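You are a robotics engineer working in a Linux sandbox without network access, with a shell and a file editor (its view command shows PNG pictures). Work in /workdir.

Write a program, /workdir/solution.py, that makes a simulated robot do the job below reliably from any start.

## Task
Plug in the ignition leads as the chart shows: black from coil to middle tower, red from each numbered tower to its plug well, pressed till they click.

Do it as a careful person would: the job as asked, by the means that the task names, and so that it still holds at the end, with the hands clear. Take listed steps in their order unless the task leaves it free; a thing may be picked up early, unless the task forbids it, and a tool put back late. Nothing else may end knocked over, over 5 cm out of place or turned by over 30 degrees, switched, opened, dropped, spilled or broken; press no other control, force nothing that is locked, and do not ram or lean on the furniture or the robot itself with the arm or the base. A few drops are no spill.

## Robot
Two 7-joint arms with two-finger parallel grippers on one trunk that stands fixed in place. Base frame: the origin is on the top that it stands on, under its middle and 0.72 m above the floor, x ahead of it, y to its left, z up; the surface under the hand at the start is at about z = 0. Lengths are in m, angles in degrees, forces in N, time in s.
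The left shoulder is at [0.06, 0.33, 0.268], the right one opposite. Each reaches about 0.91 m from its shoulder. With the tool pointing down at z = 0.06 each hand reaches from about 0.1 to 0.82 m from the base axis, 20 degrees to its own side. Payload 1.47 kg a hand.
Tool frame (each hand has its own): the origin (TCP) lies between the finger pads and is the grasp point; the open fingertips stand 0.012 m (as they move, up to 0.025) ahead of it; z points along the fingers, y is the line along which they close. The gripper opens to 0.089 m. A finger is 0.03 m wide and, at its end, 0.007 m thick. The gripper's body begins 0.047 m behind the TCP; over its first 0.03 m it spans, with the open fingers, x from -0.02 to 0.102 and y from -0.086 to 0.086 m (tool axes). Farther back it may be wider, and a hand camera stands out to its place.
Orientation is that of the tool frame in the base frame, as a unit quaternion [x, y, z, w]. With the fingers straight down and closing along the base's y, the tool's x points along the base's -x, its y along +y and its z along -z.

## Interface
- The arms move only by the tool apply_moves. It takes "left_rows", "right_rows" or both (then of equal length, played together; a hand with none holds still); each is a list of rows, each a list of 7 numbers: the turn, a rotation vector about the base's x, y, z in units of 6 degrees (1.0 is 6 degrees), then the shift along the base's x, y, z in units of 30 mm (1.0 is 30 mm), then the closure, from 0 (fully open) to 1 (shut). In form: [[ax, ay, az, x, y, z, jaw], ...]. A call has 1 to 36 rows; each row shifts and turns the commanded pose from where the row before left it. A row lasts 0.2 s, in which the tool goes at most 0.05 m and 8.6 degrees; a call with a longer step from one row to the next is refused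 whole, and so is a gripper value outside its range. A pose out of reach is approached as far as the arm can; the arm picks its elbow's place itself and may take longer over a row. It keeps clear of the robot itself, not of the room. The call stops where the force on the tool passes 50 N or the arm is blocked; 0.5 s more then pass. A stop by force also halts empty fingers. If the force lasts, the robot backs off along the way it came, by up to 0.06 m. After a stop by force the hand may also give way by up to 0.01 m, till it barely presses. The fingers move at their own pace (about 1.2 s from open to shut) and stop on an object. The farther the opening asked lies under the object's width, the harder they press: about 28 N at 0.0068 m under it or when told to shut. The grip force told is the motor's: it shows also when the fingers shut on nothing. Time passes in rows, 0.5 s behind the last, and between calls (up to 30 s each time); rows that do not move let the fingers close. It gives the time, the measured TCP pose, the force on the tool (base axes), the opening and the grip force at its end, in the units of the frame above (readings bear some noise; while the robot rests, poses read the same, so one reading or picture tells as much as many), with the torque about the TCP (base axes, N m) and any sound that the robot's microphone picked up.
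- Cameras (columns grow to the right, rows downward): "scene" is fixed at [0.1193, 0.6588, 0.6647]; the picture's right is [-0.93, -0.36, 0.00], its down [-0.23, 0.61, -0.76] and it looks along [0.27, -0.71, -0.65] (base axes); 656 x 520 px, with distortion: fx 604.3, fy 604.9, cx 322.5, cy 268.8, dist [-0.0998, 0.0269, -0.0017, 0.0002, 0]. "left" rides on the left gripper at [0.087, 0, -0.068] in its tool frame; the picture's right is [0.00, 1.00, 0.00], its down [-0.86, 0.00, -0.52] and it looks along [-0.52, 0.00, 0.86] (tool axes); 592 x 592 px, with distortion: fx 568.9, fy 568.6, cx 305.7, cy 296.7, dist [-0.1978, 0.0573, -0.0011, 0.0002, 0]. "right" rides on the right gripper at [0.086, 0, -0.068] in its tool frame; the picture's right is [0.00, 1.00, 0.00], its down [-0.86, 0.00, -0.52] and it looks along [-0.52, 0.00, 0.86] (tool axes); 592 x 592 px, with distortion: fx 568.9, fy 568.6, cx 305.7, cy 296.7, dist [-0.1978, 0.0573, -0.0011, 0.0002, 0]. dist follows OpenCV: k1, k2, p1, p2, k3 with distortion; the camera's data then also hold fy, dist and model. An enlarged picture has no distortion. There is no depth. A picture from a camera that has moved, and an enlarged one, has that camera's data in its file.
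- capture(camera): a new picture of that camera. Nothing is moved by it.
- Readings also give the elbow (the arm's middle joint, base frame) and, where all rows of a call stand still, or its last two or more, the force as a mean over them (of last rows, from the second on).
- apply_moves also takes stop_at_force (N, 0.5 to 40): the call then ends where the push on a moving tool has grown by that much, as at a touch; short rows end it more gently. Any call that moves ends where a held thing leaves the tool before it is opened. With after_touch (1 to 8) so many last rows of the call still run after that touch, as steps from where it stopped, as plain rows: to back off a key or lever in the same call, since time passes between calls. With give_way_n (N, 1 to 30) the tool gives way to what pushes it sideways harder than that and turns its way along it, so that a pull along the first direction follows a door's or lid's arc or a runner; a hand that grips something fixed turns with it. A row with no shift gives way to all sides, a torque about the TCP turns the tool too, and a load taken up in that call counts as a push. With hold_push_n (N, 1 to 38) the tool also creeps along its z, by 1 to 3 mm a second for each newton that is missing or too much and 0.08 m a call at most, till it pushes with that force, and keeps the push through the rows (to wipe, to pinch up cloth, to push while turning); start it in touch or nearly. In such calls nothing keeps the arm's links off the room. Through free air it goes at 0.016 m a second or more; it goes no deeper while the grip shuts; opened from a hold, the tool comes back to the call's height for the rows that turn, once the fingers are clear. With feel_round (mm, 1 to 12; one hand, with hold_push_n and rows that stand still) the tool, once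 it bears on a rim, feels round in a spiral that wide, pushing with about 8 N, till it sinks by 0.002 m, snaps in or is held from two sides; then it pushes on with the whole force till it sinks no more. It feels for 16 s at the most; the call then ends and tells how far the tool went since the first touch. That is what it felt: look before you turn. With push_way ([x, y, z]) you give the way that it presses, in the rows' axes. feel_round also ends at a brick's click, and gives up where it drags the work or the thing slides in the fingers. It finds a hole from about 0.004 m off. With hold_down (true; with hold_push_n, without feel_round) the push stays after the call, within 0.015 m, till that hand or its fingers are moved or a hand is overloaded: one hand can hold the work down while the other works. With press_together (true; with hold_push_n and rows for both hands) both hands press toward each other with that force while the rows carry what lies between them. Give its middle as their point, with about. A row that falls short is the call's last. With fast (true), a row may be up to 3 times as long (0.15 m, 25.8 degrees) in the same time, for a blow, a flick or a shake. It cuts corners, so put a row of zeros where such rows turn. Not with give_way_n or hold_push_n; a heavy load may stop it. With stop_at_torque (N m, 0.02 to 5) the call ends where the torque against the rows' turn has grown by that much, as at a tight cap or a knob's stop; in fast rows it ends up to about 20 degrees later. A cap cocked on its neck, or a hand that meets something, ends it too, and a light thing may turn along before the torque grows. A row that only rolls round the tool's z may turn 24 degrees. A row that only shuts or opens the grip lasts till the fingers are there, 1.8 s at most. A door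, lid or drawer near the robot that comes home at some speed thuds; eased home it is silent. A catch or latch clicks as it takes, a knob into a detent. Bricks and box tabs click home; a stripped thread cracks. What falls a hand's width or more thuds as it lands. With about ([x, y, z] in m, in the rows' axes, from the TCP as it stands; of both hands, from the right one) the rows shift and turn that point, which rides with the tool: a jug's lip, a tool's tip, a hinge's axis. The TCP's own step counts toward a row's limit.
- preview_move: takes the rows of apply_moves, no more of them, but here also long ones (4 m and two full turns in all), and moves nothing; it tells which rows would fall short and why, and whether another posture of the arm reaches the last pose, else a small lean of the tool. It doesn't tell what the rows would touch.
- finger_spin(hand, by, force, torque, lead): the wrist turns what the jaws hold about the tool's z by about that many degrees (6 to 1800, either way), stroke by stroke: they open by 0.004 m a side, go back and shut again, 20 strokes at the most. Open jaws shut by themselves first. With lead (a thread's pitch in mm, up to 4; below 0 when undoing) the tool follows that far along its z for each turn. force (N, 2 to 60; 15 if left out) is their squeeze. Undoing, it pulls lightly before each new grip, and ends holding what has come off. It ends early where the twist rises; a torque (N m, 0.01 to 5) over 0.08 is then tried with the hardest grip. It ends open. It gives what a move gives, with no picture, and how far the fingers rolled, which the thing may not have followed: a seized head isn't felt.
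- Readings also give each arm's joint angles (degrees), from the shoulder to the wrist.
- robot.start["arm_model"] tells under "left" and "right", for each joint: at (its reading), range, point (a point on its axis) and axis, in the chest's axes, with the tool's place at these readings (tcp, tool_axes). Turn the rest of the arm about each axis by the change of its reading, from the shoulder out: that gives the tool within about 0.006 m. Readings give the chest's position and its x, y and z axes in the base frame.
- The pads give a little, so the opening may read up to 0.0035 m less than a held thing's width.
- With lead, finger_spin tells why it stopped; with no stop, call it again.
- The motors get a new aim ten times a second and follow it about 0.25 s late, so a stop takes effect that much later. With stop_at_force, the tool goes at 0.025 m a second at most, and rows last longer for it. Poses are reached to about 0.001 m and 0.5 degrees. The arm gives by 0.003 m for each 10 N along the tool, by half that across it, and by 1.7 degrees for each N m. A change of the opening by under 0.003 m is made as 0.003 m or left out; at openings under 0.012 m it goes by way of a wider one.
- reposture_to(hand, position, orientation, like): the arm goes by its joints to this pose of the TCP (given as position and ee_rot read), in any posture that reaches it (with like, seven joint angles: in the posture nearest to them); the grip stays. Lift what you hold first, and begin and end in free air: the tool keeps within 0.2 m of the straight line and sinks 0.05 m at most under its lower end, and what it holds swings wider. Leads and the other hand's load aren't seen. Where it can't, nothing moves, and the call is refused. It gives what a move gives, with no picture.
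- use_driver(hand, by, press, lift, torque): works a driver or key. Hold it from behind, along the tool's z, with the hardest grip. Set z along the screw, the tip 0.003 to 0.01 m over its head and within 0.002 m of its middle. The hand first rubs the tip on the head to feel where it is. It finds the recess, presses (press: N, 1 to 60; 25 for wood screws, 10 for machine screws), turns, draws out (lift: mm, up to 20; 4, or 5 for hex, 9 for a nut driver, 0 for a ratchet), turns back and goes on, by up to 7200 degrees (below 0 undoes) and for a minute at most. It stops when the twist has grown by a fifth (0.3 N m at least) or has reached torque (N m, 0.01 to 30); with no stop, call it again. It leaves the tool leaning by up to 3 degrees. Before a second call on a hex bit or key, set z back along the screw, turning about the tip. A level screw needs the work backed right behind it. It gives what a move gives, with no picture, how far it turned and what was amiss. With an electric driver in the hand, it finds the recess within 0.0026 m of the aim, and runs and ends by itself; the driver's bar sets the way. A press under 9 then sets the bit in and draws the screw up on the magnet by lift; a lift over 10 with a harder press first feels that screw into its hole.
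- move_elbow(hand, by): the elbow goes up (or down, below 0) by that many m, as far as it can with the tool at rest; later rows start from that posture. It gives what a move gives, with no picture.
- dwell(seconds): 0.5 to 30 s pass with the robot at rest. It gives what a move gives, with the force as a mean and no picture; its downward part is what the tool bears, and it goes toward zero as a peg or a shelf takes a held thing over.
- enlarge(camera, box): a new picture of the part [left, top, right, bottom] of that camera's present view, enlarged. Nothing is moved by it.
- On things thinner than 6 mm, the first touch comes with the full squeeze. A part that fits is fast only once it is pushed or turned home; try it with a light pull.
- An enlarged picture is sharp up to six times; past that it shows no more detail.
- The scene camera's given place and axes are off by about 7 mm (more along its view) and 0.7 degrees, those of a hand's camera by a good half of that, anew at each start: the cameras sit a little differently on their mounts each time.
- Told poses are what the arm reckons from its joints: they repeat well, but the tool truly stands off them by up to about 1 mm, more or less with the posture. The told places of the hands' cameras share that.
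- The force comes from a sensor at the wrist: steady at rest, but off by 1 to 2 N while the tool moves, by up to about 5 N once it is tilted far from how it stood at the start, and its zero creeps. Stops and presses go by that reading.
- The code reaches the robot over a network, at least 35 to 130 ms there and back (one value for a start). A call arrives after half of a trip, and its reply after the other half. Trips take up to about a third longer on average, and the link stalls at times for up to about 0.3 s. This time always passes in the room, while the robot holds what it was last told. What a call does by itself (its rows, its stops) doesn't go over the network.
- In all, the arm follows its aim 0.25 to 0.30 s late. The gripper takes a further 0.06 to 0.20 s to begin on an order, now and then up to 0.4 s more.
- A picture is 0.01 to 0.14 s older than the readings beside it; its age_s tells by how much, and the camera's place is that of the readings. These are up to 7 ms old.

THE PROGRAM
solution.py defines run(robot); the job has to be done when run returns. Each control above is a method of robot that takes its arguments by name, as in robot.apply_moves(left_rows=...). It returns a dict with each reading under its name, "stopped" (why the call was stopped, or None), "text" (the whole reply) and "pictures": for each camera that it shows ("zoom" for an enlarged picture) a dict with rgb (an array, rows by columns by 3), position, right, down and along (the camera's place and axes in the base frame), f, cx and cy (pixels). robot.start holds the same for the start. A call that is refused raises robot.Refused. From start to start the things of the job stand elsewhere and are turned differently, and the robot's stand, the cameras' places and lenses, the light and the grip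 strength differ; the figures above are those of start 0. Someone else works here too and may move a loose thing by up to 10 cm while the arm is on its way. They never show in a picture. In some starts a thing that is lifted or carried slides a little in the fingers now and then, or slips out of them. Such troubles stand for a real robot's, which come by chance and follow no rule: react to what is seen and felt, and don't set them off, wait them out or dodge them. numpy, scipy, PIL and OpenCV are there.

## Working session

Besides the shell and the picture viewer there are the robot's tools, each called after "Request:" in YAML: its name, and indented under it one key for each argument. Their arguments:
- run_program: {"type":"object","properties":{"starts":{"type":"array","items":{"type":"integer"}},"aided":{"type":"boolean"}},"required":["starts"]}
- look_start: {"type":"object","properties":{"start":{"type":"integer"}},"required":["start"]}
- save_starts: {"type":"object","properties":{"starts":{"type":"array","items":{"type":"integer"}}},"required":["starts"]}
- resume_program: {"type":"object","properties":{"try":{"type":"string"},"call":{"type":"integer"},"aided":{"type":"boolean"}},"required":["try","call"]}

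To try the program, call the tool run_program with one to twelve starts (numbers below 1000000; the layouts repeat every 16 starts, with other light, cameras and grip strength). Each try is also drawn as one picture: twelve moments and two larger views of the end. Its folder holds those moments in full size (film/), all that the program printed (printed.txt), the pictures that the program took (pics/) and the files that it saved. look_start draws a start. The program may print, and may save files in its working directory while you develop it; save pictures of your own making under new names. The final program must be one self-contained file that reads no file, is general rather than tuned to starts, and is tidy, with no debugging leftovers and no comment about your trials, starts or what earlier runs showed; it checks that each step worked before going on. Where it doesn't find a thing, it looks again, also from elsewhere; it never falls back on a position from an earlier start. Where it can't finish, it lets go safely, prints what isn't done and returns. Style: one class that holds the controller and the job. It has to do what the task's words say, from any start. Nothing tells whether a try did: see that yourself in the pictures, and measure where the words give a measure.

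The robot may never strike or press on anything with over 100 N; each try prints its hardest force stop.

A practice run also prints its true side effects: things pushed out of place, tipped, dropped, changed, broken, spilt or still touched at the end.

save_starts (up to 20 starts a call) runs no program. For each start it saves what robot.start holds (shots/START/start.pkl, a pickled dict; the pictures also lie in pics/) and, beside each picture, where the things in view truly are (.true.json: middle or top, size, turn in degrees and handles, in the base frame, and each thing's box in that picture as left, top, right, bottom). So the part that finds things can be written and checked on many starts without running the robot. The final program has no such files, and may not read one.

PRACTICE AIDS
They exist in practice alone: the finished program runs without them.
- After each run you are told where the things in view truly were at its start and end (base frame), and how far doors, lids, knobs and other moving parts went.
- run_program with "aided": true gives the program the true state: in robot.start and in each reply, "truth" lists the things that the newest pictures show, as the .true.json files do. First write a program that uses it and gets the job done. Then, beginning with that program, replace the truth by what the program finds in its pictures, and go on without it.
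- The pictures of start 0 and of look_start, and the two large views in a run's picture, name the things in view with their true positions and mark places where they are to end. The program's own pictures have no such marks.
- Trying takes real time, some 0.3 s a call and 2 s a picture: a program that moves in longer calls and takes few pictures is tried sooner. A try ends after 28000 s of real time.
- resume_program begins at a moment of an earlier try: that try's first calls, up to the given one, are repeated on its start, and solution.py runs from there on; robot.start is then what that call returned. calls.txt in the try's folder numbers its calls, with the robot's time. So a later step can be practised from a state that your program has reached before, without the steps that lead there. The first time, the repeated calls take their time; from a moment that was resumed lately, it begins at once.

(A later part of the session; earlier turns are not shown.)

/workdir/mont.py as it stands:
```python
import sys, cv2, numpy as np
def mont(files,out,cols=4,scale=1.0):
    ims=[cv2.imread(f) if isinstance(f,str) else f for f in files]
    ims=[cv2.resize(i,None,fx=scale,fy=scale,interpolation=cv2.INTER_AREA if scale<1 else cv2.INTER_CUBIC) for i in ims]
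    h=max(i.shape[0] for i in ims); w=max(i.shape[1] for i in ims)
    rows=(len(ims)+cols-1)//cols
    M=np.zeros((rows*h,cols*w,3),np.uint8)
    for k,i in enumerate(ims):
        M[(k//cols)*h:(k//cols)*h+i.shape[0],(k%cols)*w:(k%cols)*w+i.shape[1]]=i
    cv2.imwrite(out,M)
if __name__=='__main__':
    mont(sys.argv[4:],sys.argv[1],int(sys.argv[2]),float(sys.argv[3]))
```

View /workdir/v/sc.jpg

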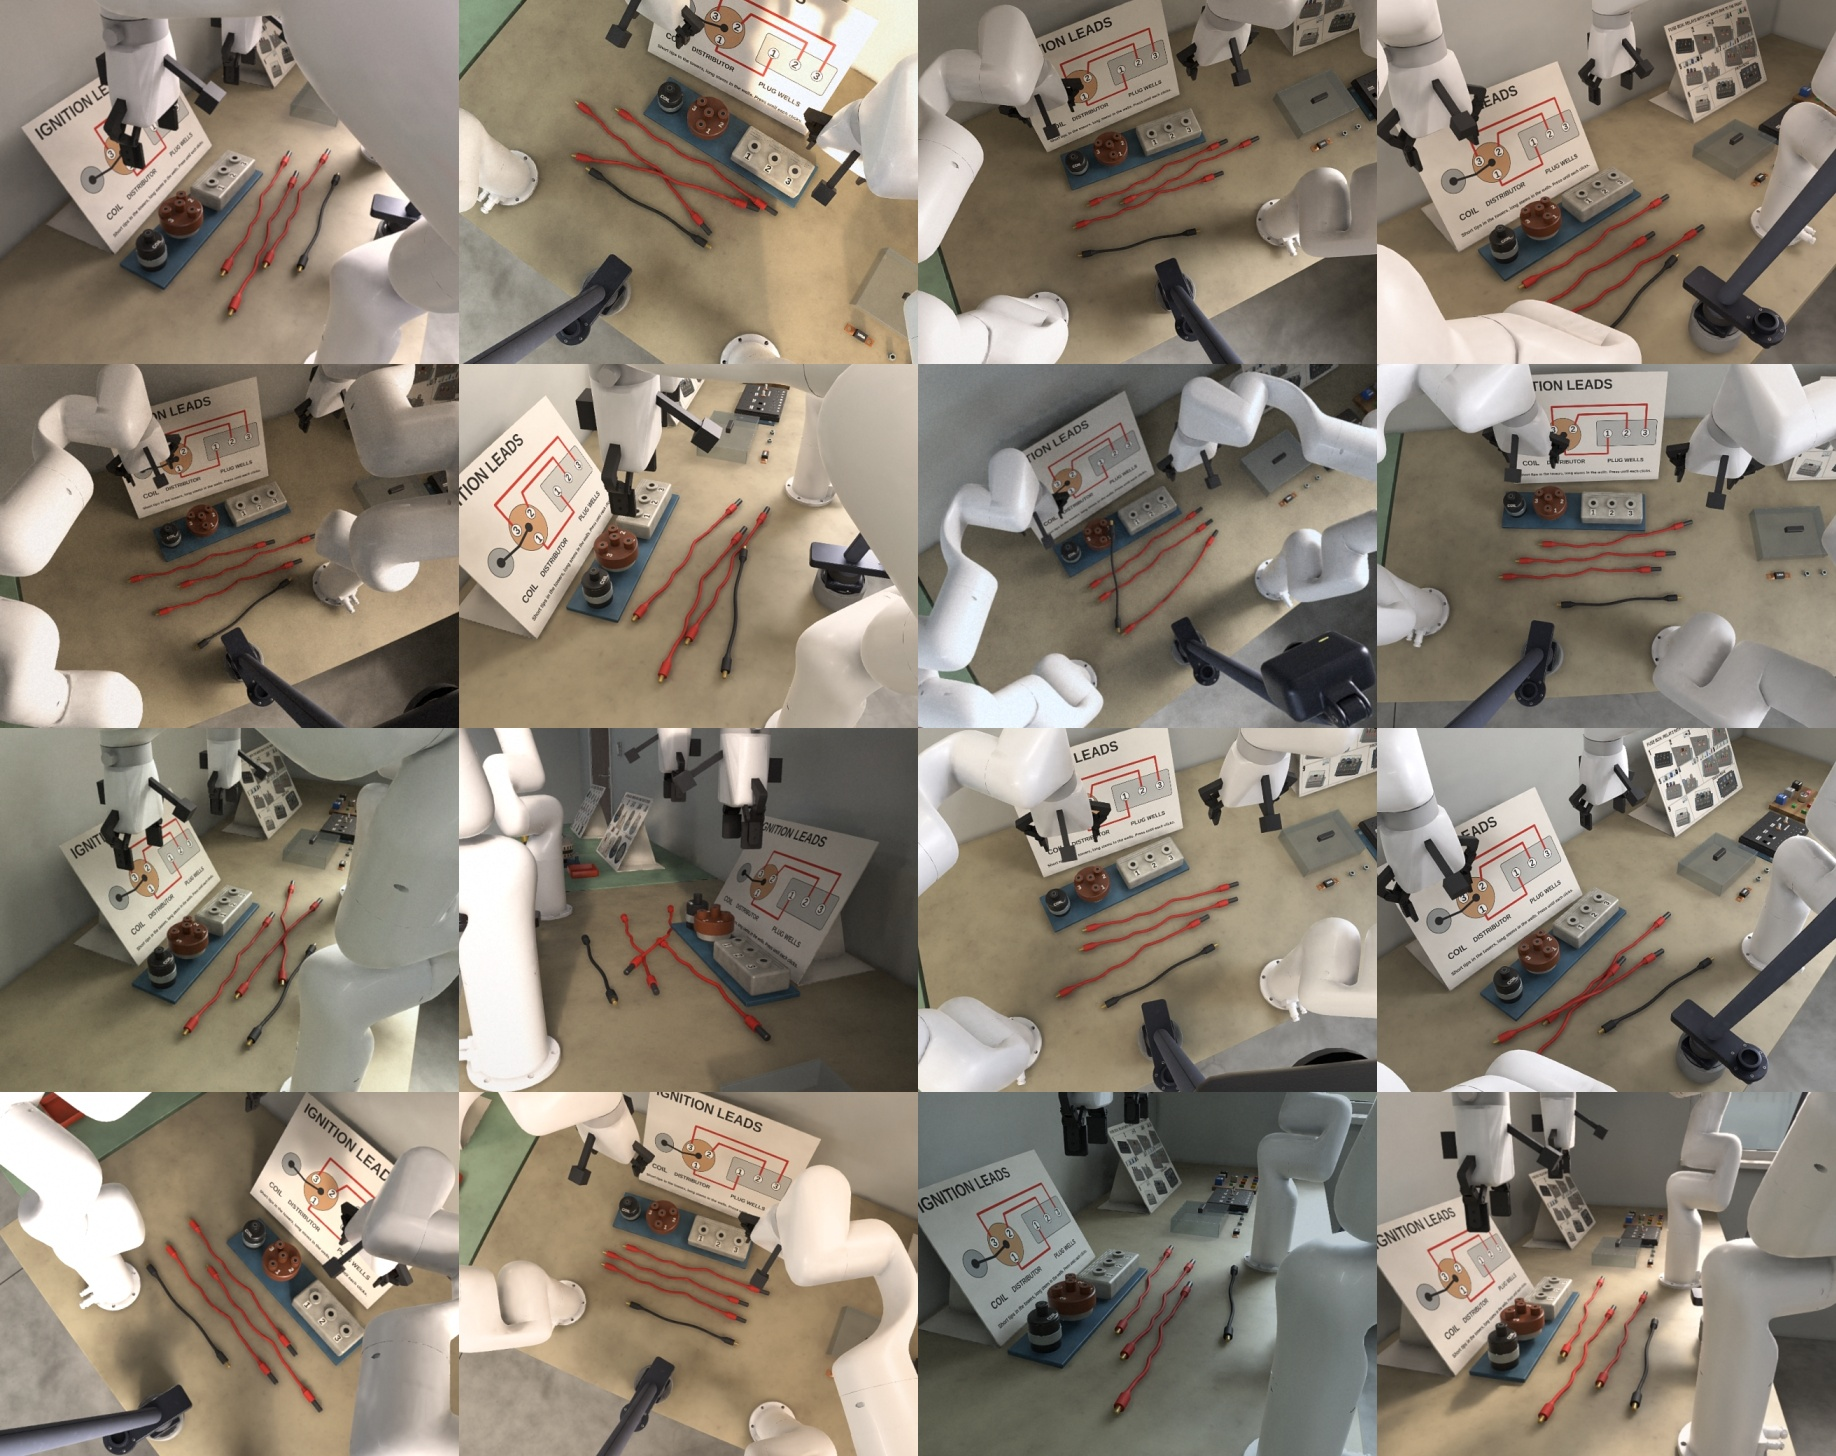

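View /workdir/v/le.jpg

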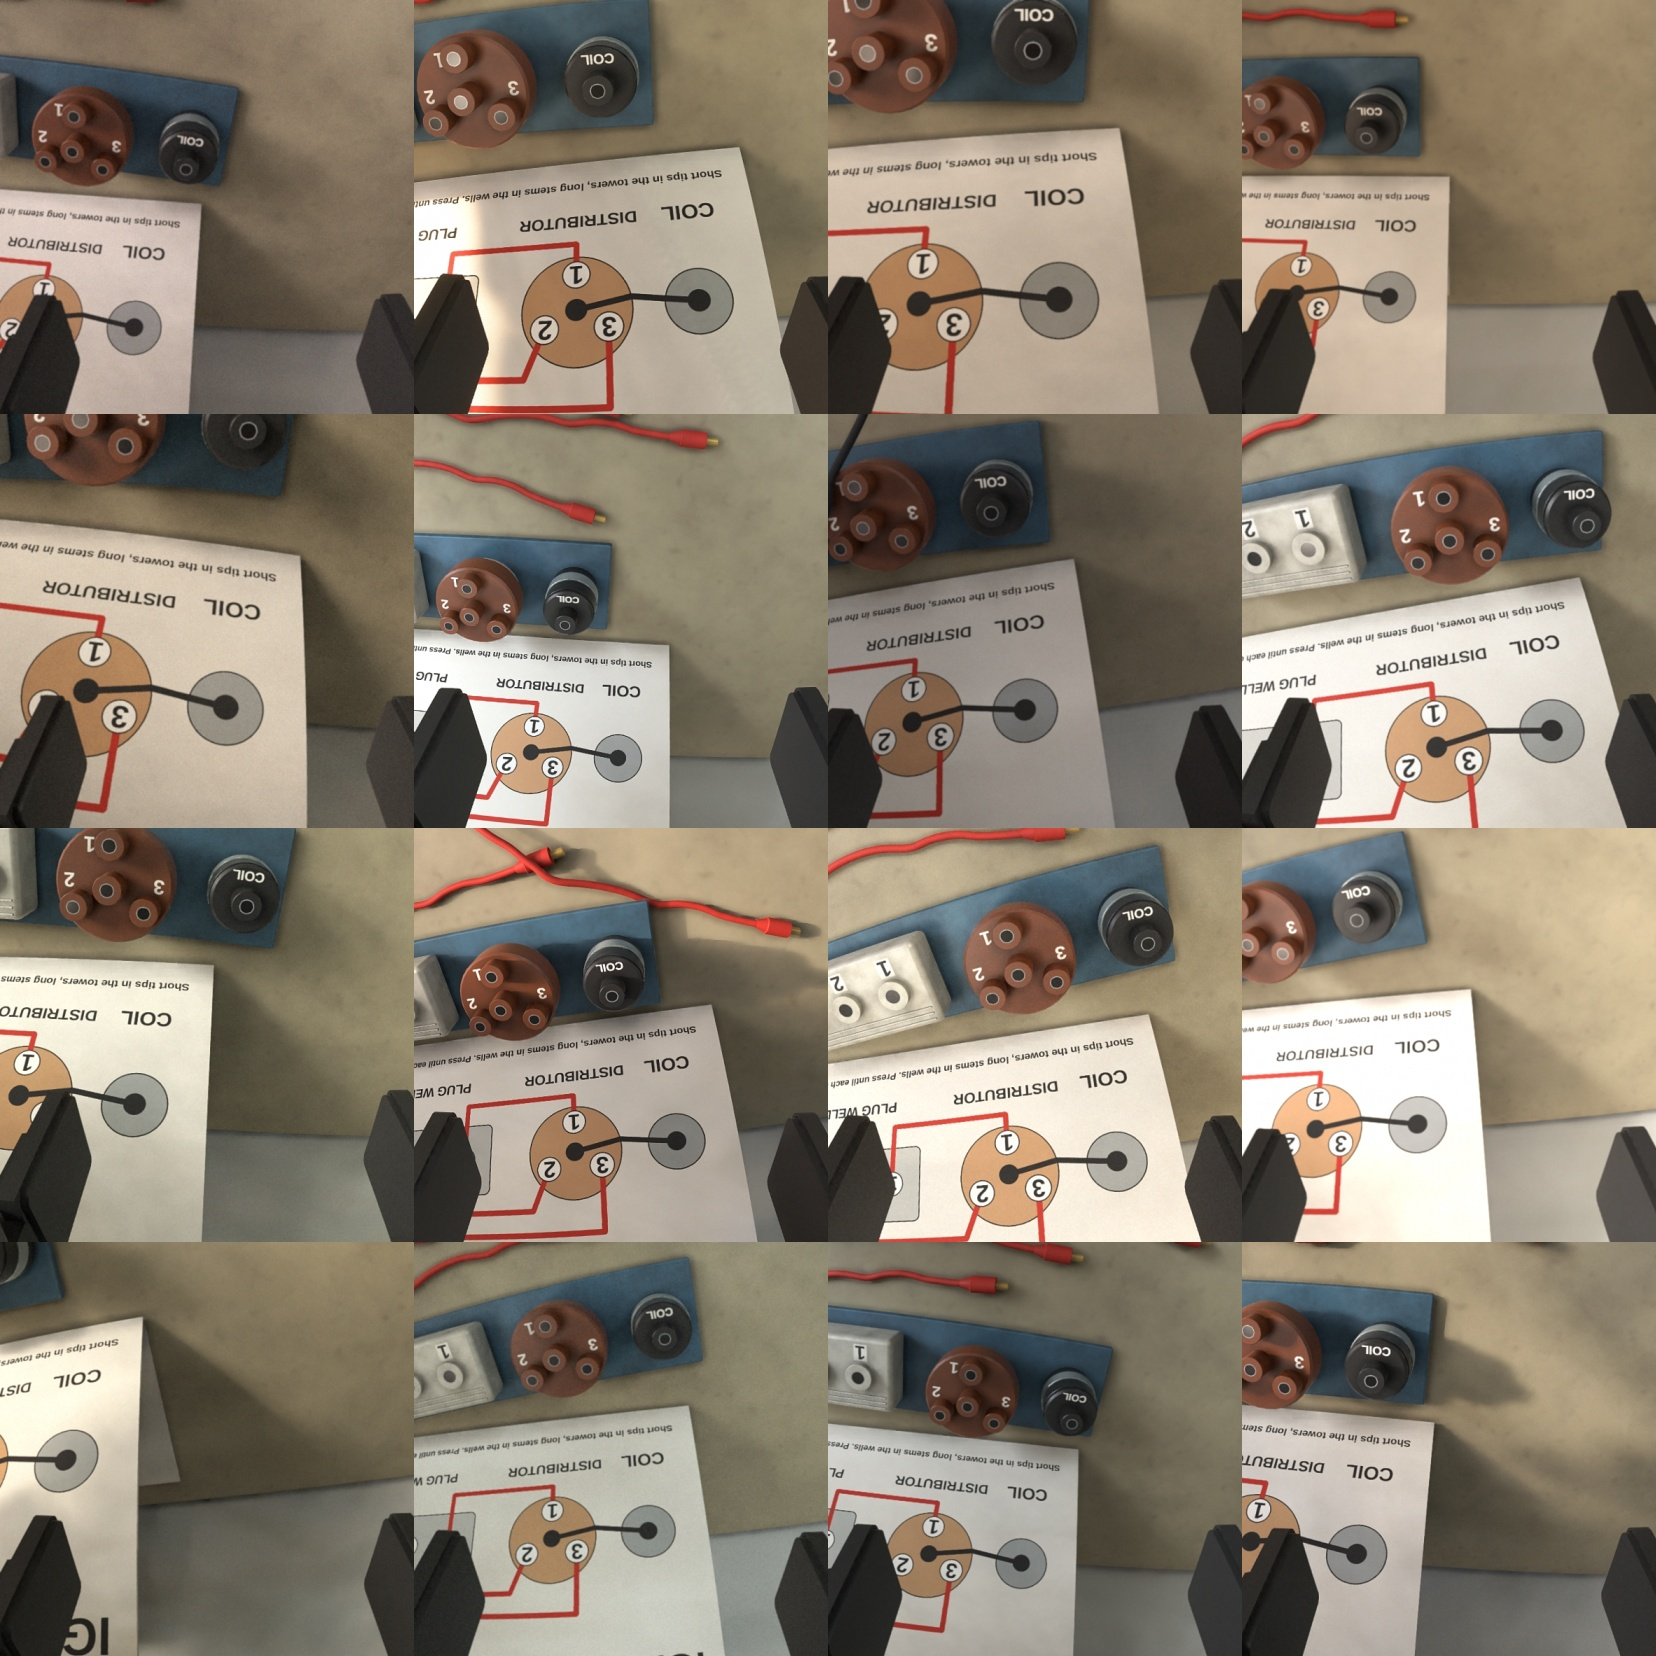

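View /workdir/v/ri.jpg

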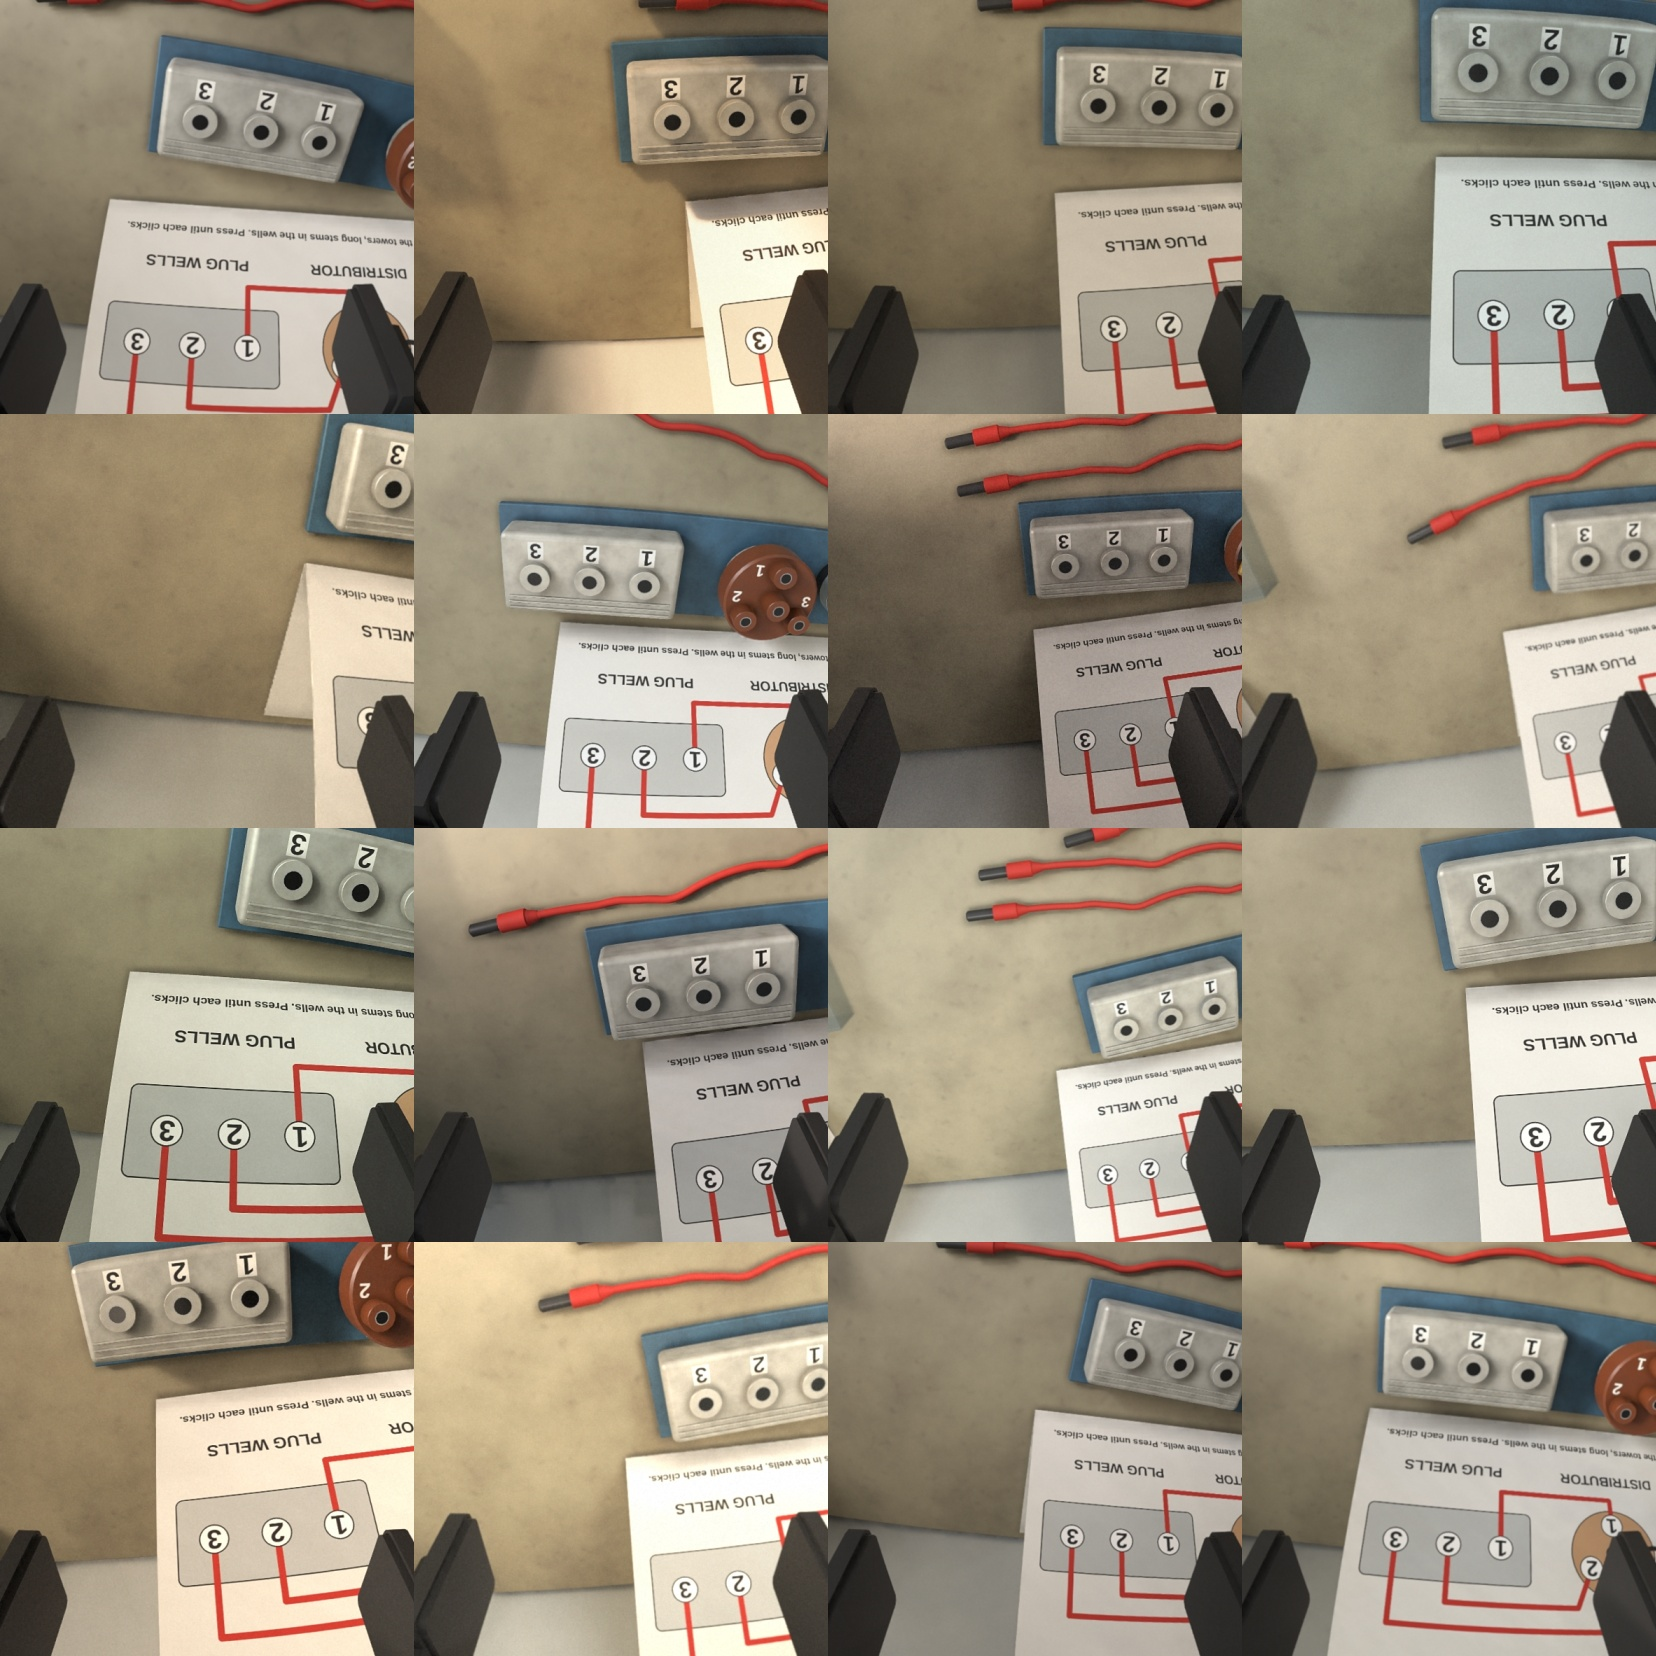

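```bash
cd /workdir; python3 - <<'E'
import cv2,json
from mont import mont
ims=[]
for i in (6,1,9,11,5,8):
    im=cv2.imread(f'shots/{i}/pics/000_scene.png')
    t=json.load(open(f'shots/{i}/pics/000_scene.true.json'))['things']
    b=[x['box'] for x in t if 'lead' in x['name'] or 'rig' in x['name']]
    l=min(x[0] for x in b);tp=min(x[1] for x in b);r=max(x[2] for x in b);bt=max(x[3] for x in b)
    c=im[max(tp-10,0):bt+10,max(l-10,0):r+10]
    s=600/max(c.shape[:2]); ims.append(cv2.resize(c,None,fx=s,fy=s,interpolation=cv2.INTER_CUBIC))
mont(ims,'v/a.jpg',3)
for i in range(16):
    for x in json.load(open(f'shots/{i}/pics/000_scene.true.json'))['things']:
        if 'boot' in x['name'] and (abs(x['tilt']-90)>2 or x['centre'][2]>0.0095): print(i,x)
E
```

```text
6 {'name': 'short lead boot', 'centre': [0.153, 0.149, 0.009], 'size': [0.017, 0.017, 0.049], 'yaw': 45.0, 'tilt': 85, 'foot_top_z': [-0.003, 0.021], 'box': [281, 359, 290, 384]}
6 {'name': 'short lead boot', 'centre': [0.397, 0.046, 0.083], 'size': [0.017, 0.017, 0.049], 'yaw': -177.0, 'tilt': 113, 'foot_top_z': [0.065, 0.102], 'box': [272, 223, 281, 248]}
6 {'name': 'long lead boot', 'centre': [0.259, -0.22, 0.009], 'size': [0.017, 0.017, 0.066], 'yaw': 28.0, 'tilt': 87, 'foot_top_z': [-0.003, 0.02], 'box': [410, 236, 429, 262]}
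9 {'name': 'long lead boot', 'centre': [0.253, -0.06, 0.01], 'size': [0.017, 0.017, 0.066], 'yaw': 164.0, 'tilt': 83, 'foot_top_z': [-0.005, 0.025], 'box': [235, 324, 263, 354]}
11 {'name': 'short lead boot', 'centre': [0.296, 0.255, 0.009], 'size': [0.017, 0.017, 0.049], 'yaw': 167.0, 'tilt': 85, 'foot_top_z': [-0.003, 0.021], 'box': [165, 431, 199, 452]}
```

View /workdir/v/a.jpg

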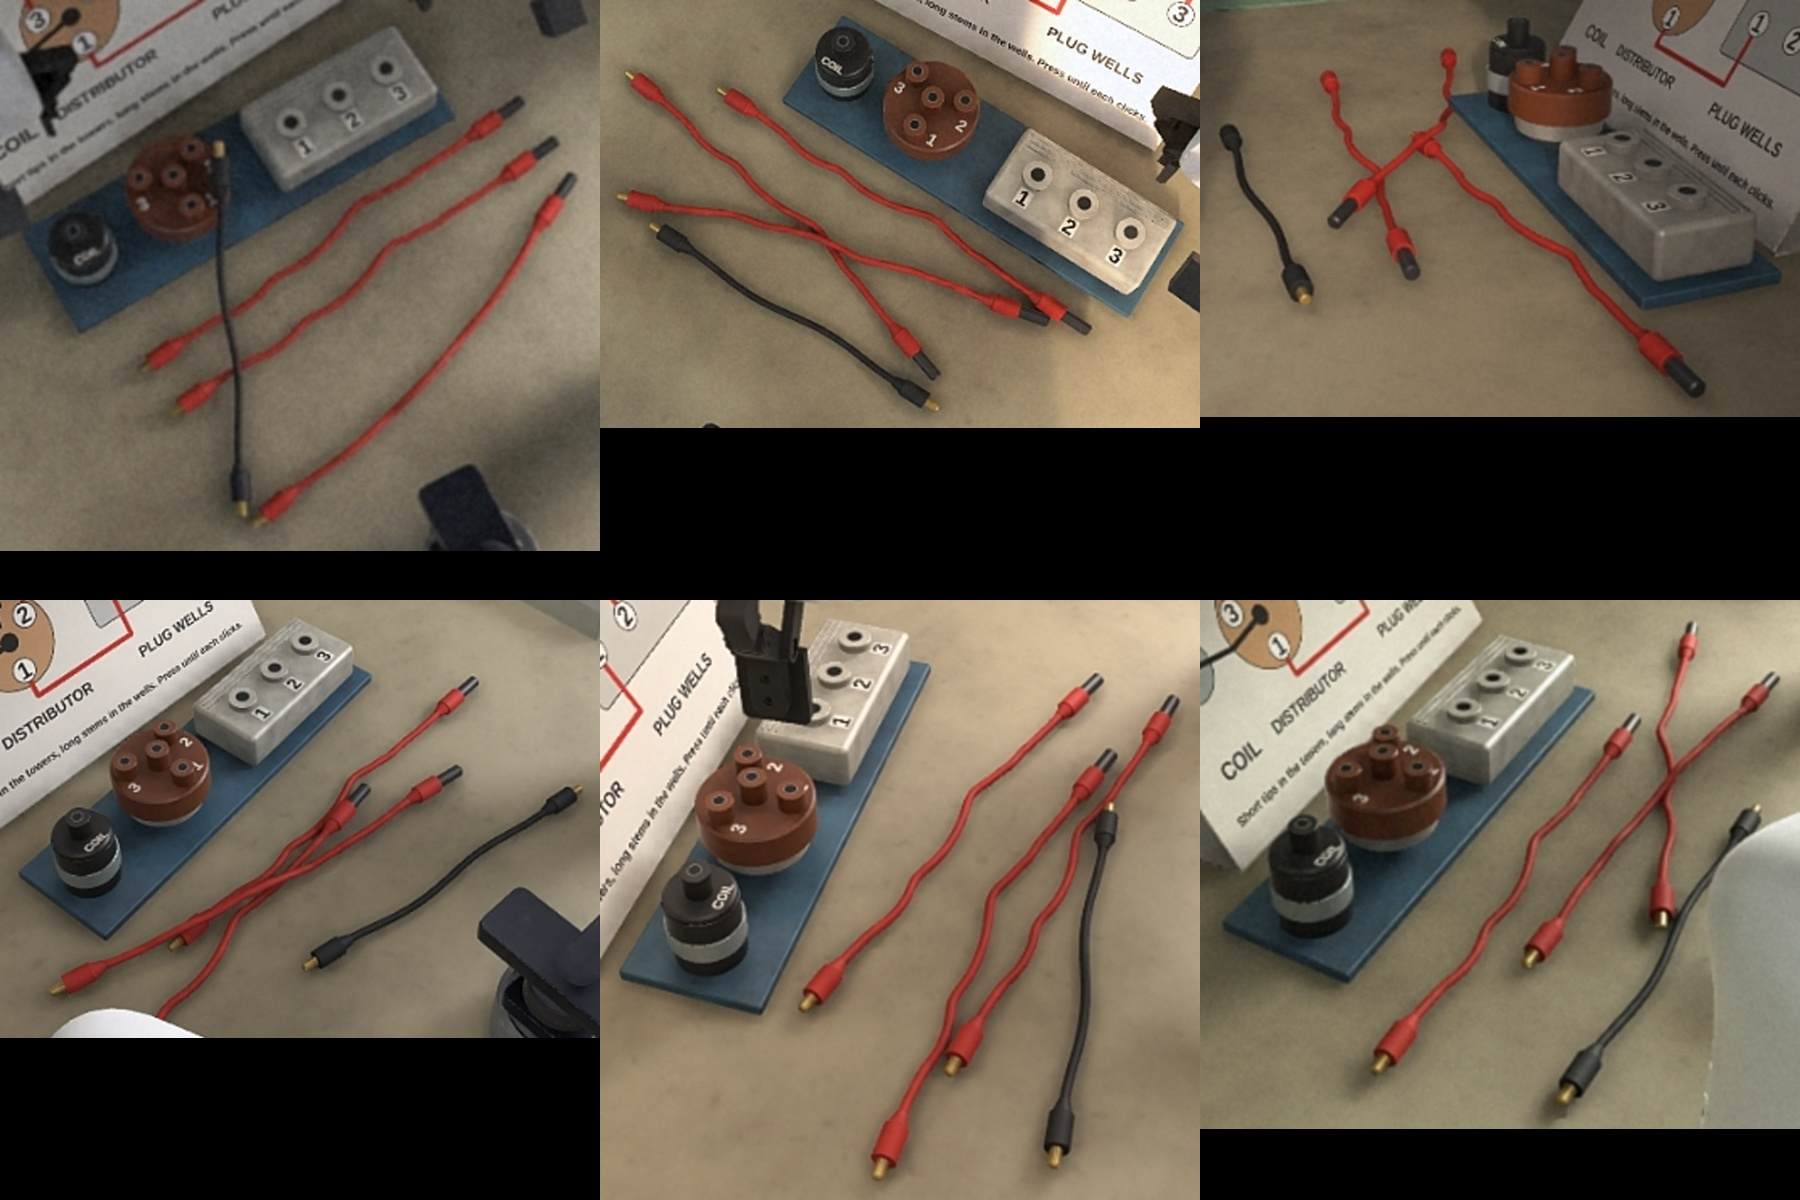

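Request:
save_starts:
  starts: [16,17,18,19,20,21,22,23,24,25,26,27,28,29,30,31,38,54,33,41]

```text
shots/16: start.pkl, pics/000_scene.true.json, pics/000_right.true.json, pics/000_left.true.json
shots/17: start.pkl, pics/000_scene.true.json, pics/000_right.true.json, pics/000_left.true.json
shots/18: start.pkl, pics/000_scene.true.json, pics/000_right.true.json, pics/000_left.true.json
shots/19: start.pkl, pics/000_scene.true.json, pics/000_right.true.json, pics/000_left.true.json
shots/20: start.pkl, pics/000_scene.true.json, pics/000_right.true.json, pics/000_left.true.json
shots/21: start.pkl, pics/000_scene.true.json, pics/000_right.true.json, pics/000_left.true.json
shots/22: start.pkl, pics/000_scene.true.json, pics/000_right.true.json, pics/000_left.true.json
shots/23: start.pkl, pics/000_scene.true.json, pics/000_right.true.json, pics/000_left.true.json
shots/24: start.pkl, pics/000_scene.true.json, pics/000_right.true.json, pics/000_left.true.json
shots/25: start.pkl, pics/000_scene.true.json, pics/000_right.true.json, pics/000_left.true.json
shots/26: start.pkl, pics/000_scene.true.json, pics/000_right.true.json, pics/000_left.true.json
shots/27: start.pkl, pics/000_scene.true.json, pics/000_right.true.json, pics/000_left.true.json
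shots/28: start.pkl, pics/000_scene.true.json, pics/000_right.true.json, pics/000_left.true.json
shots/29: start.pkl, pics/000_scene.true.json, pics/000_right.true.json, pics/000_left.true.json
shots/30: start.pkl, pics/000_scene.true.json, pics/000_right.true.json, pics/000_left.true.json
shots/31: start.pkl, pics/000_scene.true.json, pics/000_right.true.json, pics/000_left.true.json
shots/38: start.pkl, pics/000_scene.true.json, pics/000_right.true.json, pics/000_left.true.json
shots/54: start.pkl, pics/000_scene.true.json, pics/000_right.true.json, pics/000_left.true.json
shots/33: start.pkl, pics/000_scene.true.json, pics/000_right.true.json, pics/000_left.true.json
shots/41: start.pkl, pics/000_scene.true.json, pics/000_right.true.json, pics/000_left.true.json
```

```bash
cd /workdir; python3 - <<'E'
import pickle, json, numpy as np
for i in [0,16,1,17,33,6,22,38,54,9,25,41,11,27,5,21,8,24]:
    t=json.load(open(f'shots/{i}/pics/000_scene.true.json'))['things']
    s=pickle.load(open(f'shots/{i}/start.pkl','rb'))
    p=s['pictures']['left']
    print(i,' | '.join(f"{x['name'].replace(' lead boot','').replace('ignition ','')[:3]} {x['centre'][:2]}" for x in t if 'corners' not in x and 'fuse' not in x['name']))
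from scipy.spatial.transform import Rotation as R
for i in range(0,32,2):
    s=pickle.load(open(f'shots/{i}/start.pkl','rb'))
    p=s['pictures']['left']; Q=R.from_quat(s['left_ee_rot']).as_matrix()
    print(i,p['rgb'].shape,p['f'],p['cx'],p['cy'],p['dist'][:2],(Q.T@(p['position']-s['left_position'])).round(4),(Q.T@p['along']).round(3),s['pictures']['scene']['position'],s['pictures']['scene']['rgb'].shape)
E
```

```text
0 sho [0.175, 0.115] | sho [0.16, -0.164] | sho [0.24, 0.13] | lon [0.203, -0.246] | sho [0.265, 0.252] | lon [0.256, -0.126] | sho [0.31, 0.177] | lon [0.294, -0.2] | rig [0.42, 0.06] | cha [0.61, 0.009]
16 sho [0.175, 0.115] | sho [0.24, 0.13] | sho [0.265, 0.252] | lon [0.256, -0.126] | sho [0.31, 0.177] | lon [0.294, -0.2] | cha [0.61, 0.009] | rig [0.42, 0.06]
1 sho [0.183, 0.182] | sho [0.203, -0.097] | sho [0.287, 0.302] | lon [0.235, -0.071] | sho [0.193, 0.228] | lon [0.325, -0.125] | sho [0.33, 0.217] | lon [0.348, -0.16] | cha [0.609, 0.076] | rig [0.425, -0.013]
17 sho [0.203, -0.097] | sho [0.287, 0.302] | lon [0.235, -0.071] | sho [0.193, 0.228] | lon [0.325, -0.125] | sho [0.33, 0.217] | lon [0.348, -0.16] | cha [0.609, 0.076] | rig [0.425, -0.013]
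33 sho [0.183, 0.182] | sho [0.203, -0.097] | sho [0.287, 0.302] | lon [0.235, -0.071] | sho [0.193, 0.228] | lon [0.325, -0.125] | sho [0.33, 0.217] | lon [0.348, -0.16] | rig [0.425, -0.013] | cha [0.609, 0.076]
6 sho [0.153, 0.149] | sho [0.397, 0.046] | sho [0.126, 0.13] | lon [0.259, -0.22] | sho [0.243, 0.153] | lon [0.306, -0.219] | sho [0.29, 0.161] | lon [0.356, -0.211] | cha [0.598, 0.057] | rig [0.414, 0.023]
22 sho [0.153, 0.149] | sho [0.397, 0.046] | sho [0.126, 0.13] | lon [0.259, -0.22] | sho [0.243, 0.153] | lon [0.306, -0.219] | sho [0.29, 0.161] | lon [0.356, -0.211] | rig [0.414, 0.023] | cha [0.598, 0.057]
38 sho [0.153, 0.149] | sho [0.397, 0.046] | sho [0.126, 0.13] | lon [0.259, -0.22] | sho [0.243, 0.153] | lon [0.306, -0.219] | sho [0.29, 0.161] | lon [0.356, -0.211] | rig [0.414, 0.023] | cha [0.598, 0.057]
54 sho [0.153, 0.149] | sho [0.397, 0.046] | sho [0.126, 0.13] | lon [0.259, -0.22] | sho [0.243, 0.153] | lon [0.306, -0.219] | sho [0.29, 0.161] | lon [0.356, -0.211] | rig [0.414, 0.023] | cha [0.598, 0.057]
9 sho [0.159, 0.096] | sho [0.204, -0.18] | sho [0.328, 0.049] | lon [0.418, -0.318] | sho [0.258, 0.23] | lon [0.28, -0.147] | sho [0.39, 0.283] | lon [0.253, -0.06] | rig [0.45, -0.04] | cha [0.607, 0.031]
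25 sho [0.159, 0.096] | sho [0.204, -0.18] | sho [0.328, 0.049] | lon [0.418, -0.318] | sho [0.258, 0.23] | lon [0.28, -0.147] | sho [0.39, 0.283] | lon [0.253, -0.06] | cha [0.607, 0.031] | rig [0.45, -0.04]
41 sho [0.159, 0.096] | sho [0.204, -0.18] | sho [0.328, 0.049] | lon [0.418, -0.318] | sho [0.258, 0.23] | lon [0.28, -0.147] | sho [0.39, 0.282] | lon [0.253, -0.06] | cha [0.607, 0.031] | rig [0.45, -0.04]
11 sho [0.173, 0.085] | sho [0.14, -0.192] | lon [0.273, -0.035] | sho [0.296, 0.255] | lon [0.237, -0.116] | sho [0.269, 0.156] | lon [0.301, -0.22] | rig [0.402, 0.027] | cha [0.587, 0.077]
27 sho [0.173, 0.085] | sho [0.14, -0.192] | lon [0.273, -0.035] | sho [0.296, 0.255] | lon [0.237, -0.116] | sho [0.269, 0.156] | lon [0.301, -0.22] | rig [0.402, 0.027] | cha [0.587, 0.077]
5 sho [0.198, 0.218] | sho [0.201, -0.061] | sho [0.27, 0.165] | lon [0.17, -0.199] | sho [0.301, 0.249] | lon [0.218, -0.118] | sho [0.378, 0.136] | lon [0.243, -0.216] | rig [0.452, -0.039] | cha [0.629, 0.017]
21 sho [0.198, 0.218] | sho [0.201, -0.061] | sho [0.27, 0.165] | lon [0.17, -0.199] | sho [0.301, 0.249] | lon [0.218, -0.118] | sho [0.378, 0.136] | lon [0.243, -0.216] | rig [0.452, -0.039] | cha [0.629, 0.017]
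8 sho [0.195, 0.237] | sho [0.147, -0.038] | sho [0.187, 0.073] | lon [0.256, -0.298] | sho [0.254, 0.139] | lon [0.173, -0.23] | sho [0.312, 0.256] | lon [0.272, -0.119] | cha [0.575, -0.071] | rig [0.395, 0.01]
24 sho [0.195, 0.237] | sho [0.147, -0.038] | sho [0.187, 0.073] | lon [0.256, -0.298] | sho [0.254, 0.139] | lon [0.173, -0.23] | sho [0.312, 0.256] | lon [0.272, -0.119] | rig [0.395, 0.01] | cha [0.575, -0.071]
0 (592, 592, 3) 568.9 305.7 296.7 [-0.1978  0.0573] [ 0.0866 -0.0009 -0.0677] [-0.516 -0.003  0.856] [0.1193 0.6588 0.6647] (520, 656, 3)
2 (592, 592, 3) 568.9 305.7 296.7 [-0.1978  0.0573] [ 0.0864 -0.0009 -0.0677] [-0.519 -0.     0.855] [0.0138 0.0568 0.9749] (520, 656, 3)
4 (592, 592, 3) 568.9 305.7 296.7 [-0.1978  0.0573] [ 0.0863 -0.0008 -0.0676] [-0.517 -0.001  0.856] [-0.0341  0.0703  0.9815] (520, 656, 3)
6 (592, 592, 3) 568.9 305.7 296.7 [-0.1978  0.0573] [ 0.0864 -0.001  -0.0675] [-0.517 -0.     0.856] [-0.0583  0.1677  1.3031] (520, 656, 3)
8 (592, 592, 3) 568.9 305.7 296.7 [-0.1978  0.0573] [ 0.0862 -0.001  -0.0675] [-0.516 -0.001  0.856] [0.065  0.6754 0.5827] (520, 656, 3)
10 (592, 592, 3) 568.9 305.7 296.7 [-0.1978  0.0573] [ 0.0865 -0.001  -0.0676] [-0.518 -0.002  0.856] [-0.073   0.0486  0.9234] (520, 656, 3)
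12 (592, 592, 3) 568.9 305.7 296.7 [-0.1978  0.0573] [ 0.0865 -0.001  -0.0676] [-0.516  0.001  0.856] [ 0.0885 -0.1229  1.0159] (520, 656, 3)
14 (592, 592, 3) 568.9 305.7 296.7 [-0.1978  0.0573] [ 0.0866 -0.0006 -0.0677] [-0.517  0.     0.856] [0.1681 0.7408 0.4635] (520, 656, 3)
16 (592, 592, 3) 568.9 305.7 296.7 [-0.1978  0.0573] [ 0.0867 -0.0008 -0.0677] [-0.517  0.     0.856] [0.0366 0.7534 0.4959] (520, 656, 3)
18 (592, 592, 3) 568.9 305.7 296.7 [-0.1978  0.0573] [ 0.0866 -0.0006 -0.0676] [-0.518  0.001  0.856] [-0.0991  0.3166  0.8322] (520, 656, 3)
20 (592, 592, 3) 568.9 305.7 296.7 [-0.1978  0.0573] [ 0.0863 -0.0009 -0.0676] [-0.516 -0.001  0.856] [-0.009   0.1585  1.0076] (520, 656, 3)
22 (592, 592, 3) 568.9 305.7 296.7 [-0.1978  0.0573] [ 0.0864 -0.0008 -0.0676] [-0.517 -0.     0.856] [0.0222 0.0593 0.9759] (520, 656, 3)
24 (592, 592, 3) 568.9 305.7 296.7 [-0.1978  0.0573] [ 0.0863 -0.0008 -0.0677] [-0.518  0.001  0.855] [-0.0875 -0.0735  0.9438] (520, 656, 3)
26 (592, 592, 3) 568.9 305.7 296.7 [-0.1978  0.0573] [ 0.0864 -0.0007 -0.0678] [-0.518  0.     0.855] [0.1029 0.0484 0.9743] (520, 656, 3)
28 (592, 592, 3) 568.9 305.7 296.7 [-0.1978  0.0573] [ 0.0863 -0.0007 -0.0675] [-0.517 -0.001  0.856] [0.1452 0.0014 0.9824] (520, 656, 3)
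30 (592, 592, 3) 568.9 305.7 296.7 [-0.1978  0.0573] [ 0.0863 -0.0007 -0.0675] [-0.515 -0.     0.857] [0.0054 0.6381 0.6119] (520, 656, 3)
```

```bash
cd /workdir; cat > devlib.py <<'E'
import numpy as np, cv2, pickle, time, os
from scipy.spatial.transform import Rotation as Rot
UP=np.array([0,0,1.])
def unit(v):
    v=np.asarray(v,float); return v/np.linalg.norm(v)
def rz(a): return Rot.from_euler('z',a,degrees=True).as_matrix()
def ry(a): return Rot.from_euler('y',a,degrees=True).as_matrix()
def rx(a): return Rot.from_euler('x',a,degrees=True).as_matrix()
DOWN=np.diag([-1.,1,-1])
CAMP=np.array([0.0865,0,-0.0677]); CAMA=np.array([-0.517,0,0.856])
def ori(yaw,lean):
    # lean>0: fingers point along heading `yaw`, camera trailing
    return rz(yaw)@ry(-lean)@DOWN
def look(target,dist,yaw,lean):
    R=ori(yaw,lean); return np.asarray(target)-R@CAMA*dist-R@CAMP,R
class Dev:
    def __init__(s,robot):
        s.r=robot; s.last=robot.start; s.jaw={h:1-robot.start[h+'_width']/0.0888 for h in('left','right')}; s.log=[]
        for h in s.jaw:
            s.jaw[h]=float(np.clip(s.jaw[h],0,1))
            if robot.start[h+'_grip_force']>5: s.jaw[h]=1.
    def pose(s,h): return np.array(s.last[h+'_position']),Rot.from_quat(s.last[h+'_ee_rot']).as_matrix()
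    def call(s,verbose=False,**k):
        t=time.time(); r=s.r.apply_moves(**k); s.last=r
        if verbose: print(r['text'])
        print('call t=%.1f real=%.1f'%(r['clock'],time.time()-t),r['stopped'],list(r['pictures']),*[ (h,r[h+'_position'],r[h+'_wrist_force'],r[h+'_width'],r[h+'_grip_force'],r[h+'_joint angles']) for h in('left','right') if h+'_rows' in k])
        return r
    def go(s,step=0.04,turn=7.5,jaw=None,verbose=False,opts={},**tg):
        if jaw: s.jaw.update(jaw)
        d={}
        for h,(p,R) in tg.items():
            p0,R0=s.pose(h); d[h]=(np.asarray(p)-p0,Rot.from_matrix((R0 if R is None else R)@R0.T).as_rotvec(degrees=True))
        n=max(1,*[int(np.ceil(max(np.linalg.norm(a)/step,np.linalg.norm(b)/turn))) for a,b in d.values()])
        left=n
        while left>0:
            m=min(36,left); left-=m
            r=s.call(verbose=verbose,**{h+'_rows':[[*(b/n/6),*(a/n/.03),s.jaw[h]]]*m for h,(a,b) in d.items()},**opts)
            if r['stopped']: break
        return r
    def grip(s,**j):
        s.jaw.update(j); return s.call(**{h+'_rows':[[0,0,0,0,0,0,v]] for h,v in j.items()})
    def snap(s,cam,tag=''):
        t=time.time(); r=s.r.capture(camera=cam); p=r['pictures'][cam]
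        s.log.append(dict(tag=tag,cam=cam,pic=p,read={k:v for k,v in s.last.items() if k not in('pictures',)},truth=r.get('truth')))
        print('snap',tag,cam,'real=%.1f'%(time.time()-t)); return r
    def save(s): pickle.dump(s.log,open('log.pkl','wb'))
E
cat > e1.py <<'E'
def run(robot):
    print(os.getcwd(), [k for k in dir(robot) if k[0]!='_'])
    d=Dev(robot)
    try:
        print(robot.start.get('truth'))
        c=np.array([.42,.06,.07]); ax=rz(-100)@[1,0,0]
        d.go(left=look(c-ax*.1,.30,0,-25),right=look(c+ax*.17,.30,0,-25),verbose=True)
        print(d.last.keys())
        r=d.snap('left','rig'); print(r.keys(), r['text']); d.snap('right','rig')
        d.go(left=look([.25,.2,0],.42,0,-30),right=look([.25,-.15,0],.42,0,-30))
        d.snap('left','leads'); d.snap('right','leads')
        d.go(right=([.35,-.35,.3],DOWN))
        for tgt,dist,yaw,lean in[(c,.4,0,-25),(c,.35,-60,-10),(c-ax*.09,.22,-60,0),(c-ax*.09,.22,0,0),(c-ax*.09,.22,50,-10),(c+ax*.05,.28,0,-10)]:
            d.go(left=look(tgt,dist,yaw,lean)); d.snap('left','rig')
        d.go(left=look([.265,.252,.009],.16,0,-30),right=look([.294,-.2,.009],.16,0,-30))
        d.snap('left','boot'); d.snap('right','boot')
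        r=robot.enlarge(camera='left',box=[180,180,420,420]); print(r['text'],{k:v for k,v in r['pictures']['zoom'].items() if k!='rgb'})
        d.go(left=([.3,.2,.2],DOWN),right=([.3,-.2,.2],DOWN))
        d.go(left=look([.3,-.12,.27],.36,-90,45),right=([.3,-.12,.2],DOWN))
        d.snap('left','grip_side'); d.snap('scene')
        d.go(right=([.3,-.12,.2],ori(90,0)))
        d.snap('left','grip_front0')
        for j in(.3,.55,.7,.81,1):
            d.grip(right=j); d.snap('left','grip_front%.2f'%j)
            if j in(.55,.81): d.snap('right','own%.2f'%j)
        d.grip(right=.81)
        d.go(right=([.3,-.12,.2],DOWN)); d.snap('left','grip_side81')
    finally: d.save()
E
cat devlib.py e1.py > solution.py
```

```text
(no output)
```

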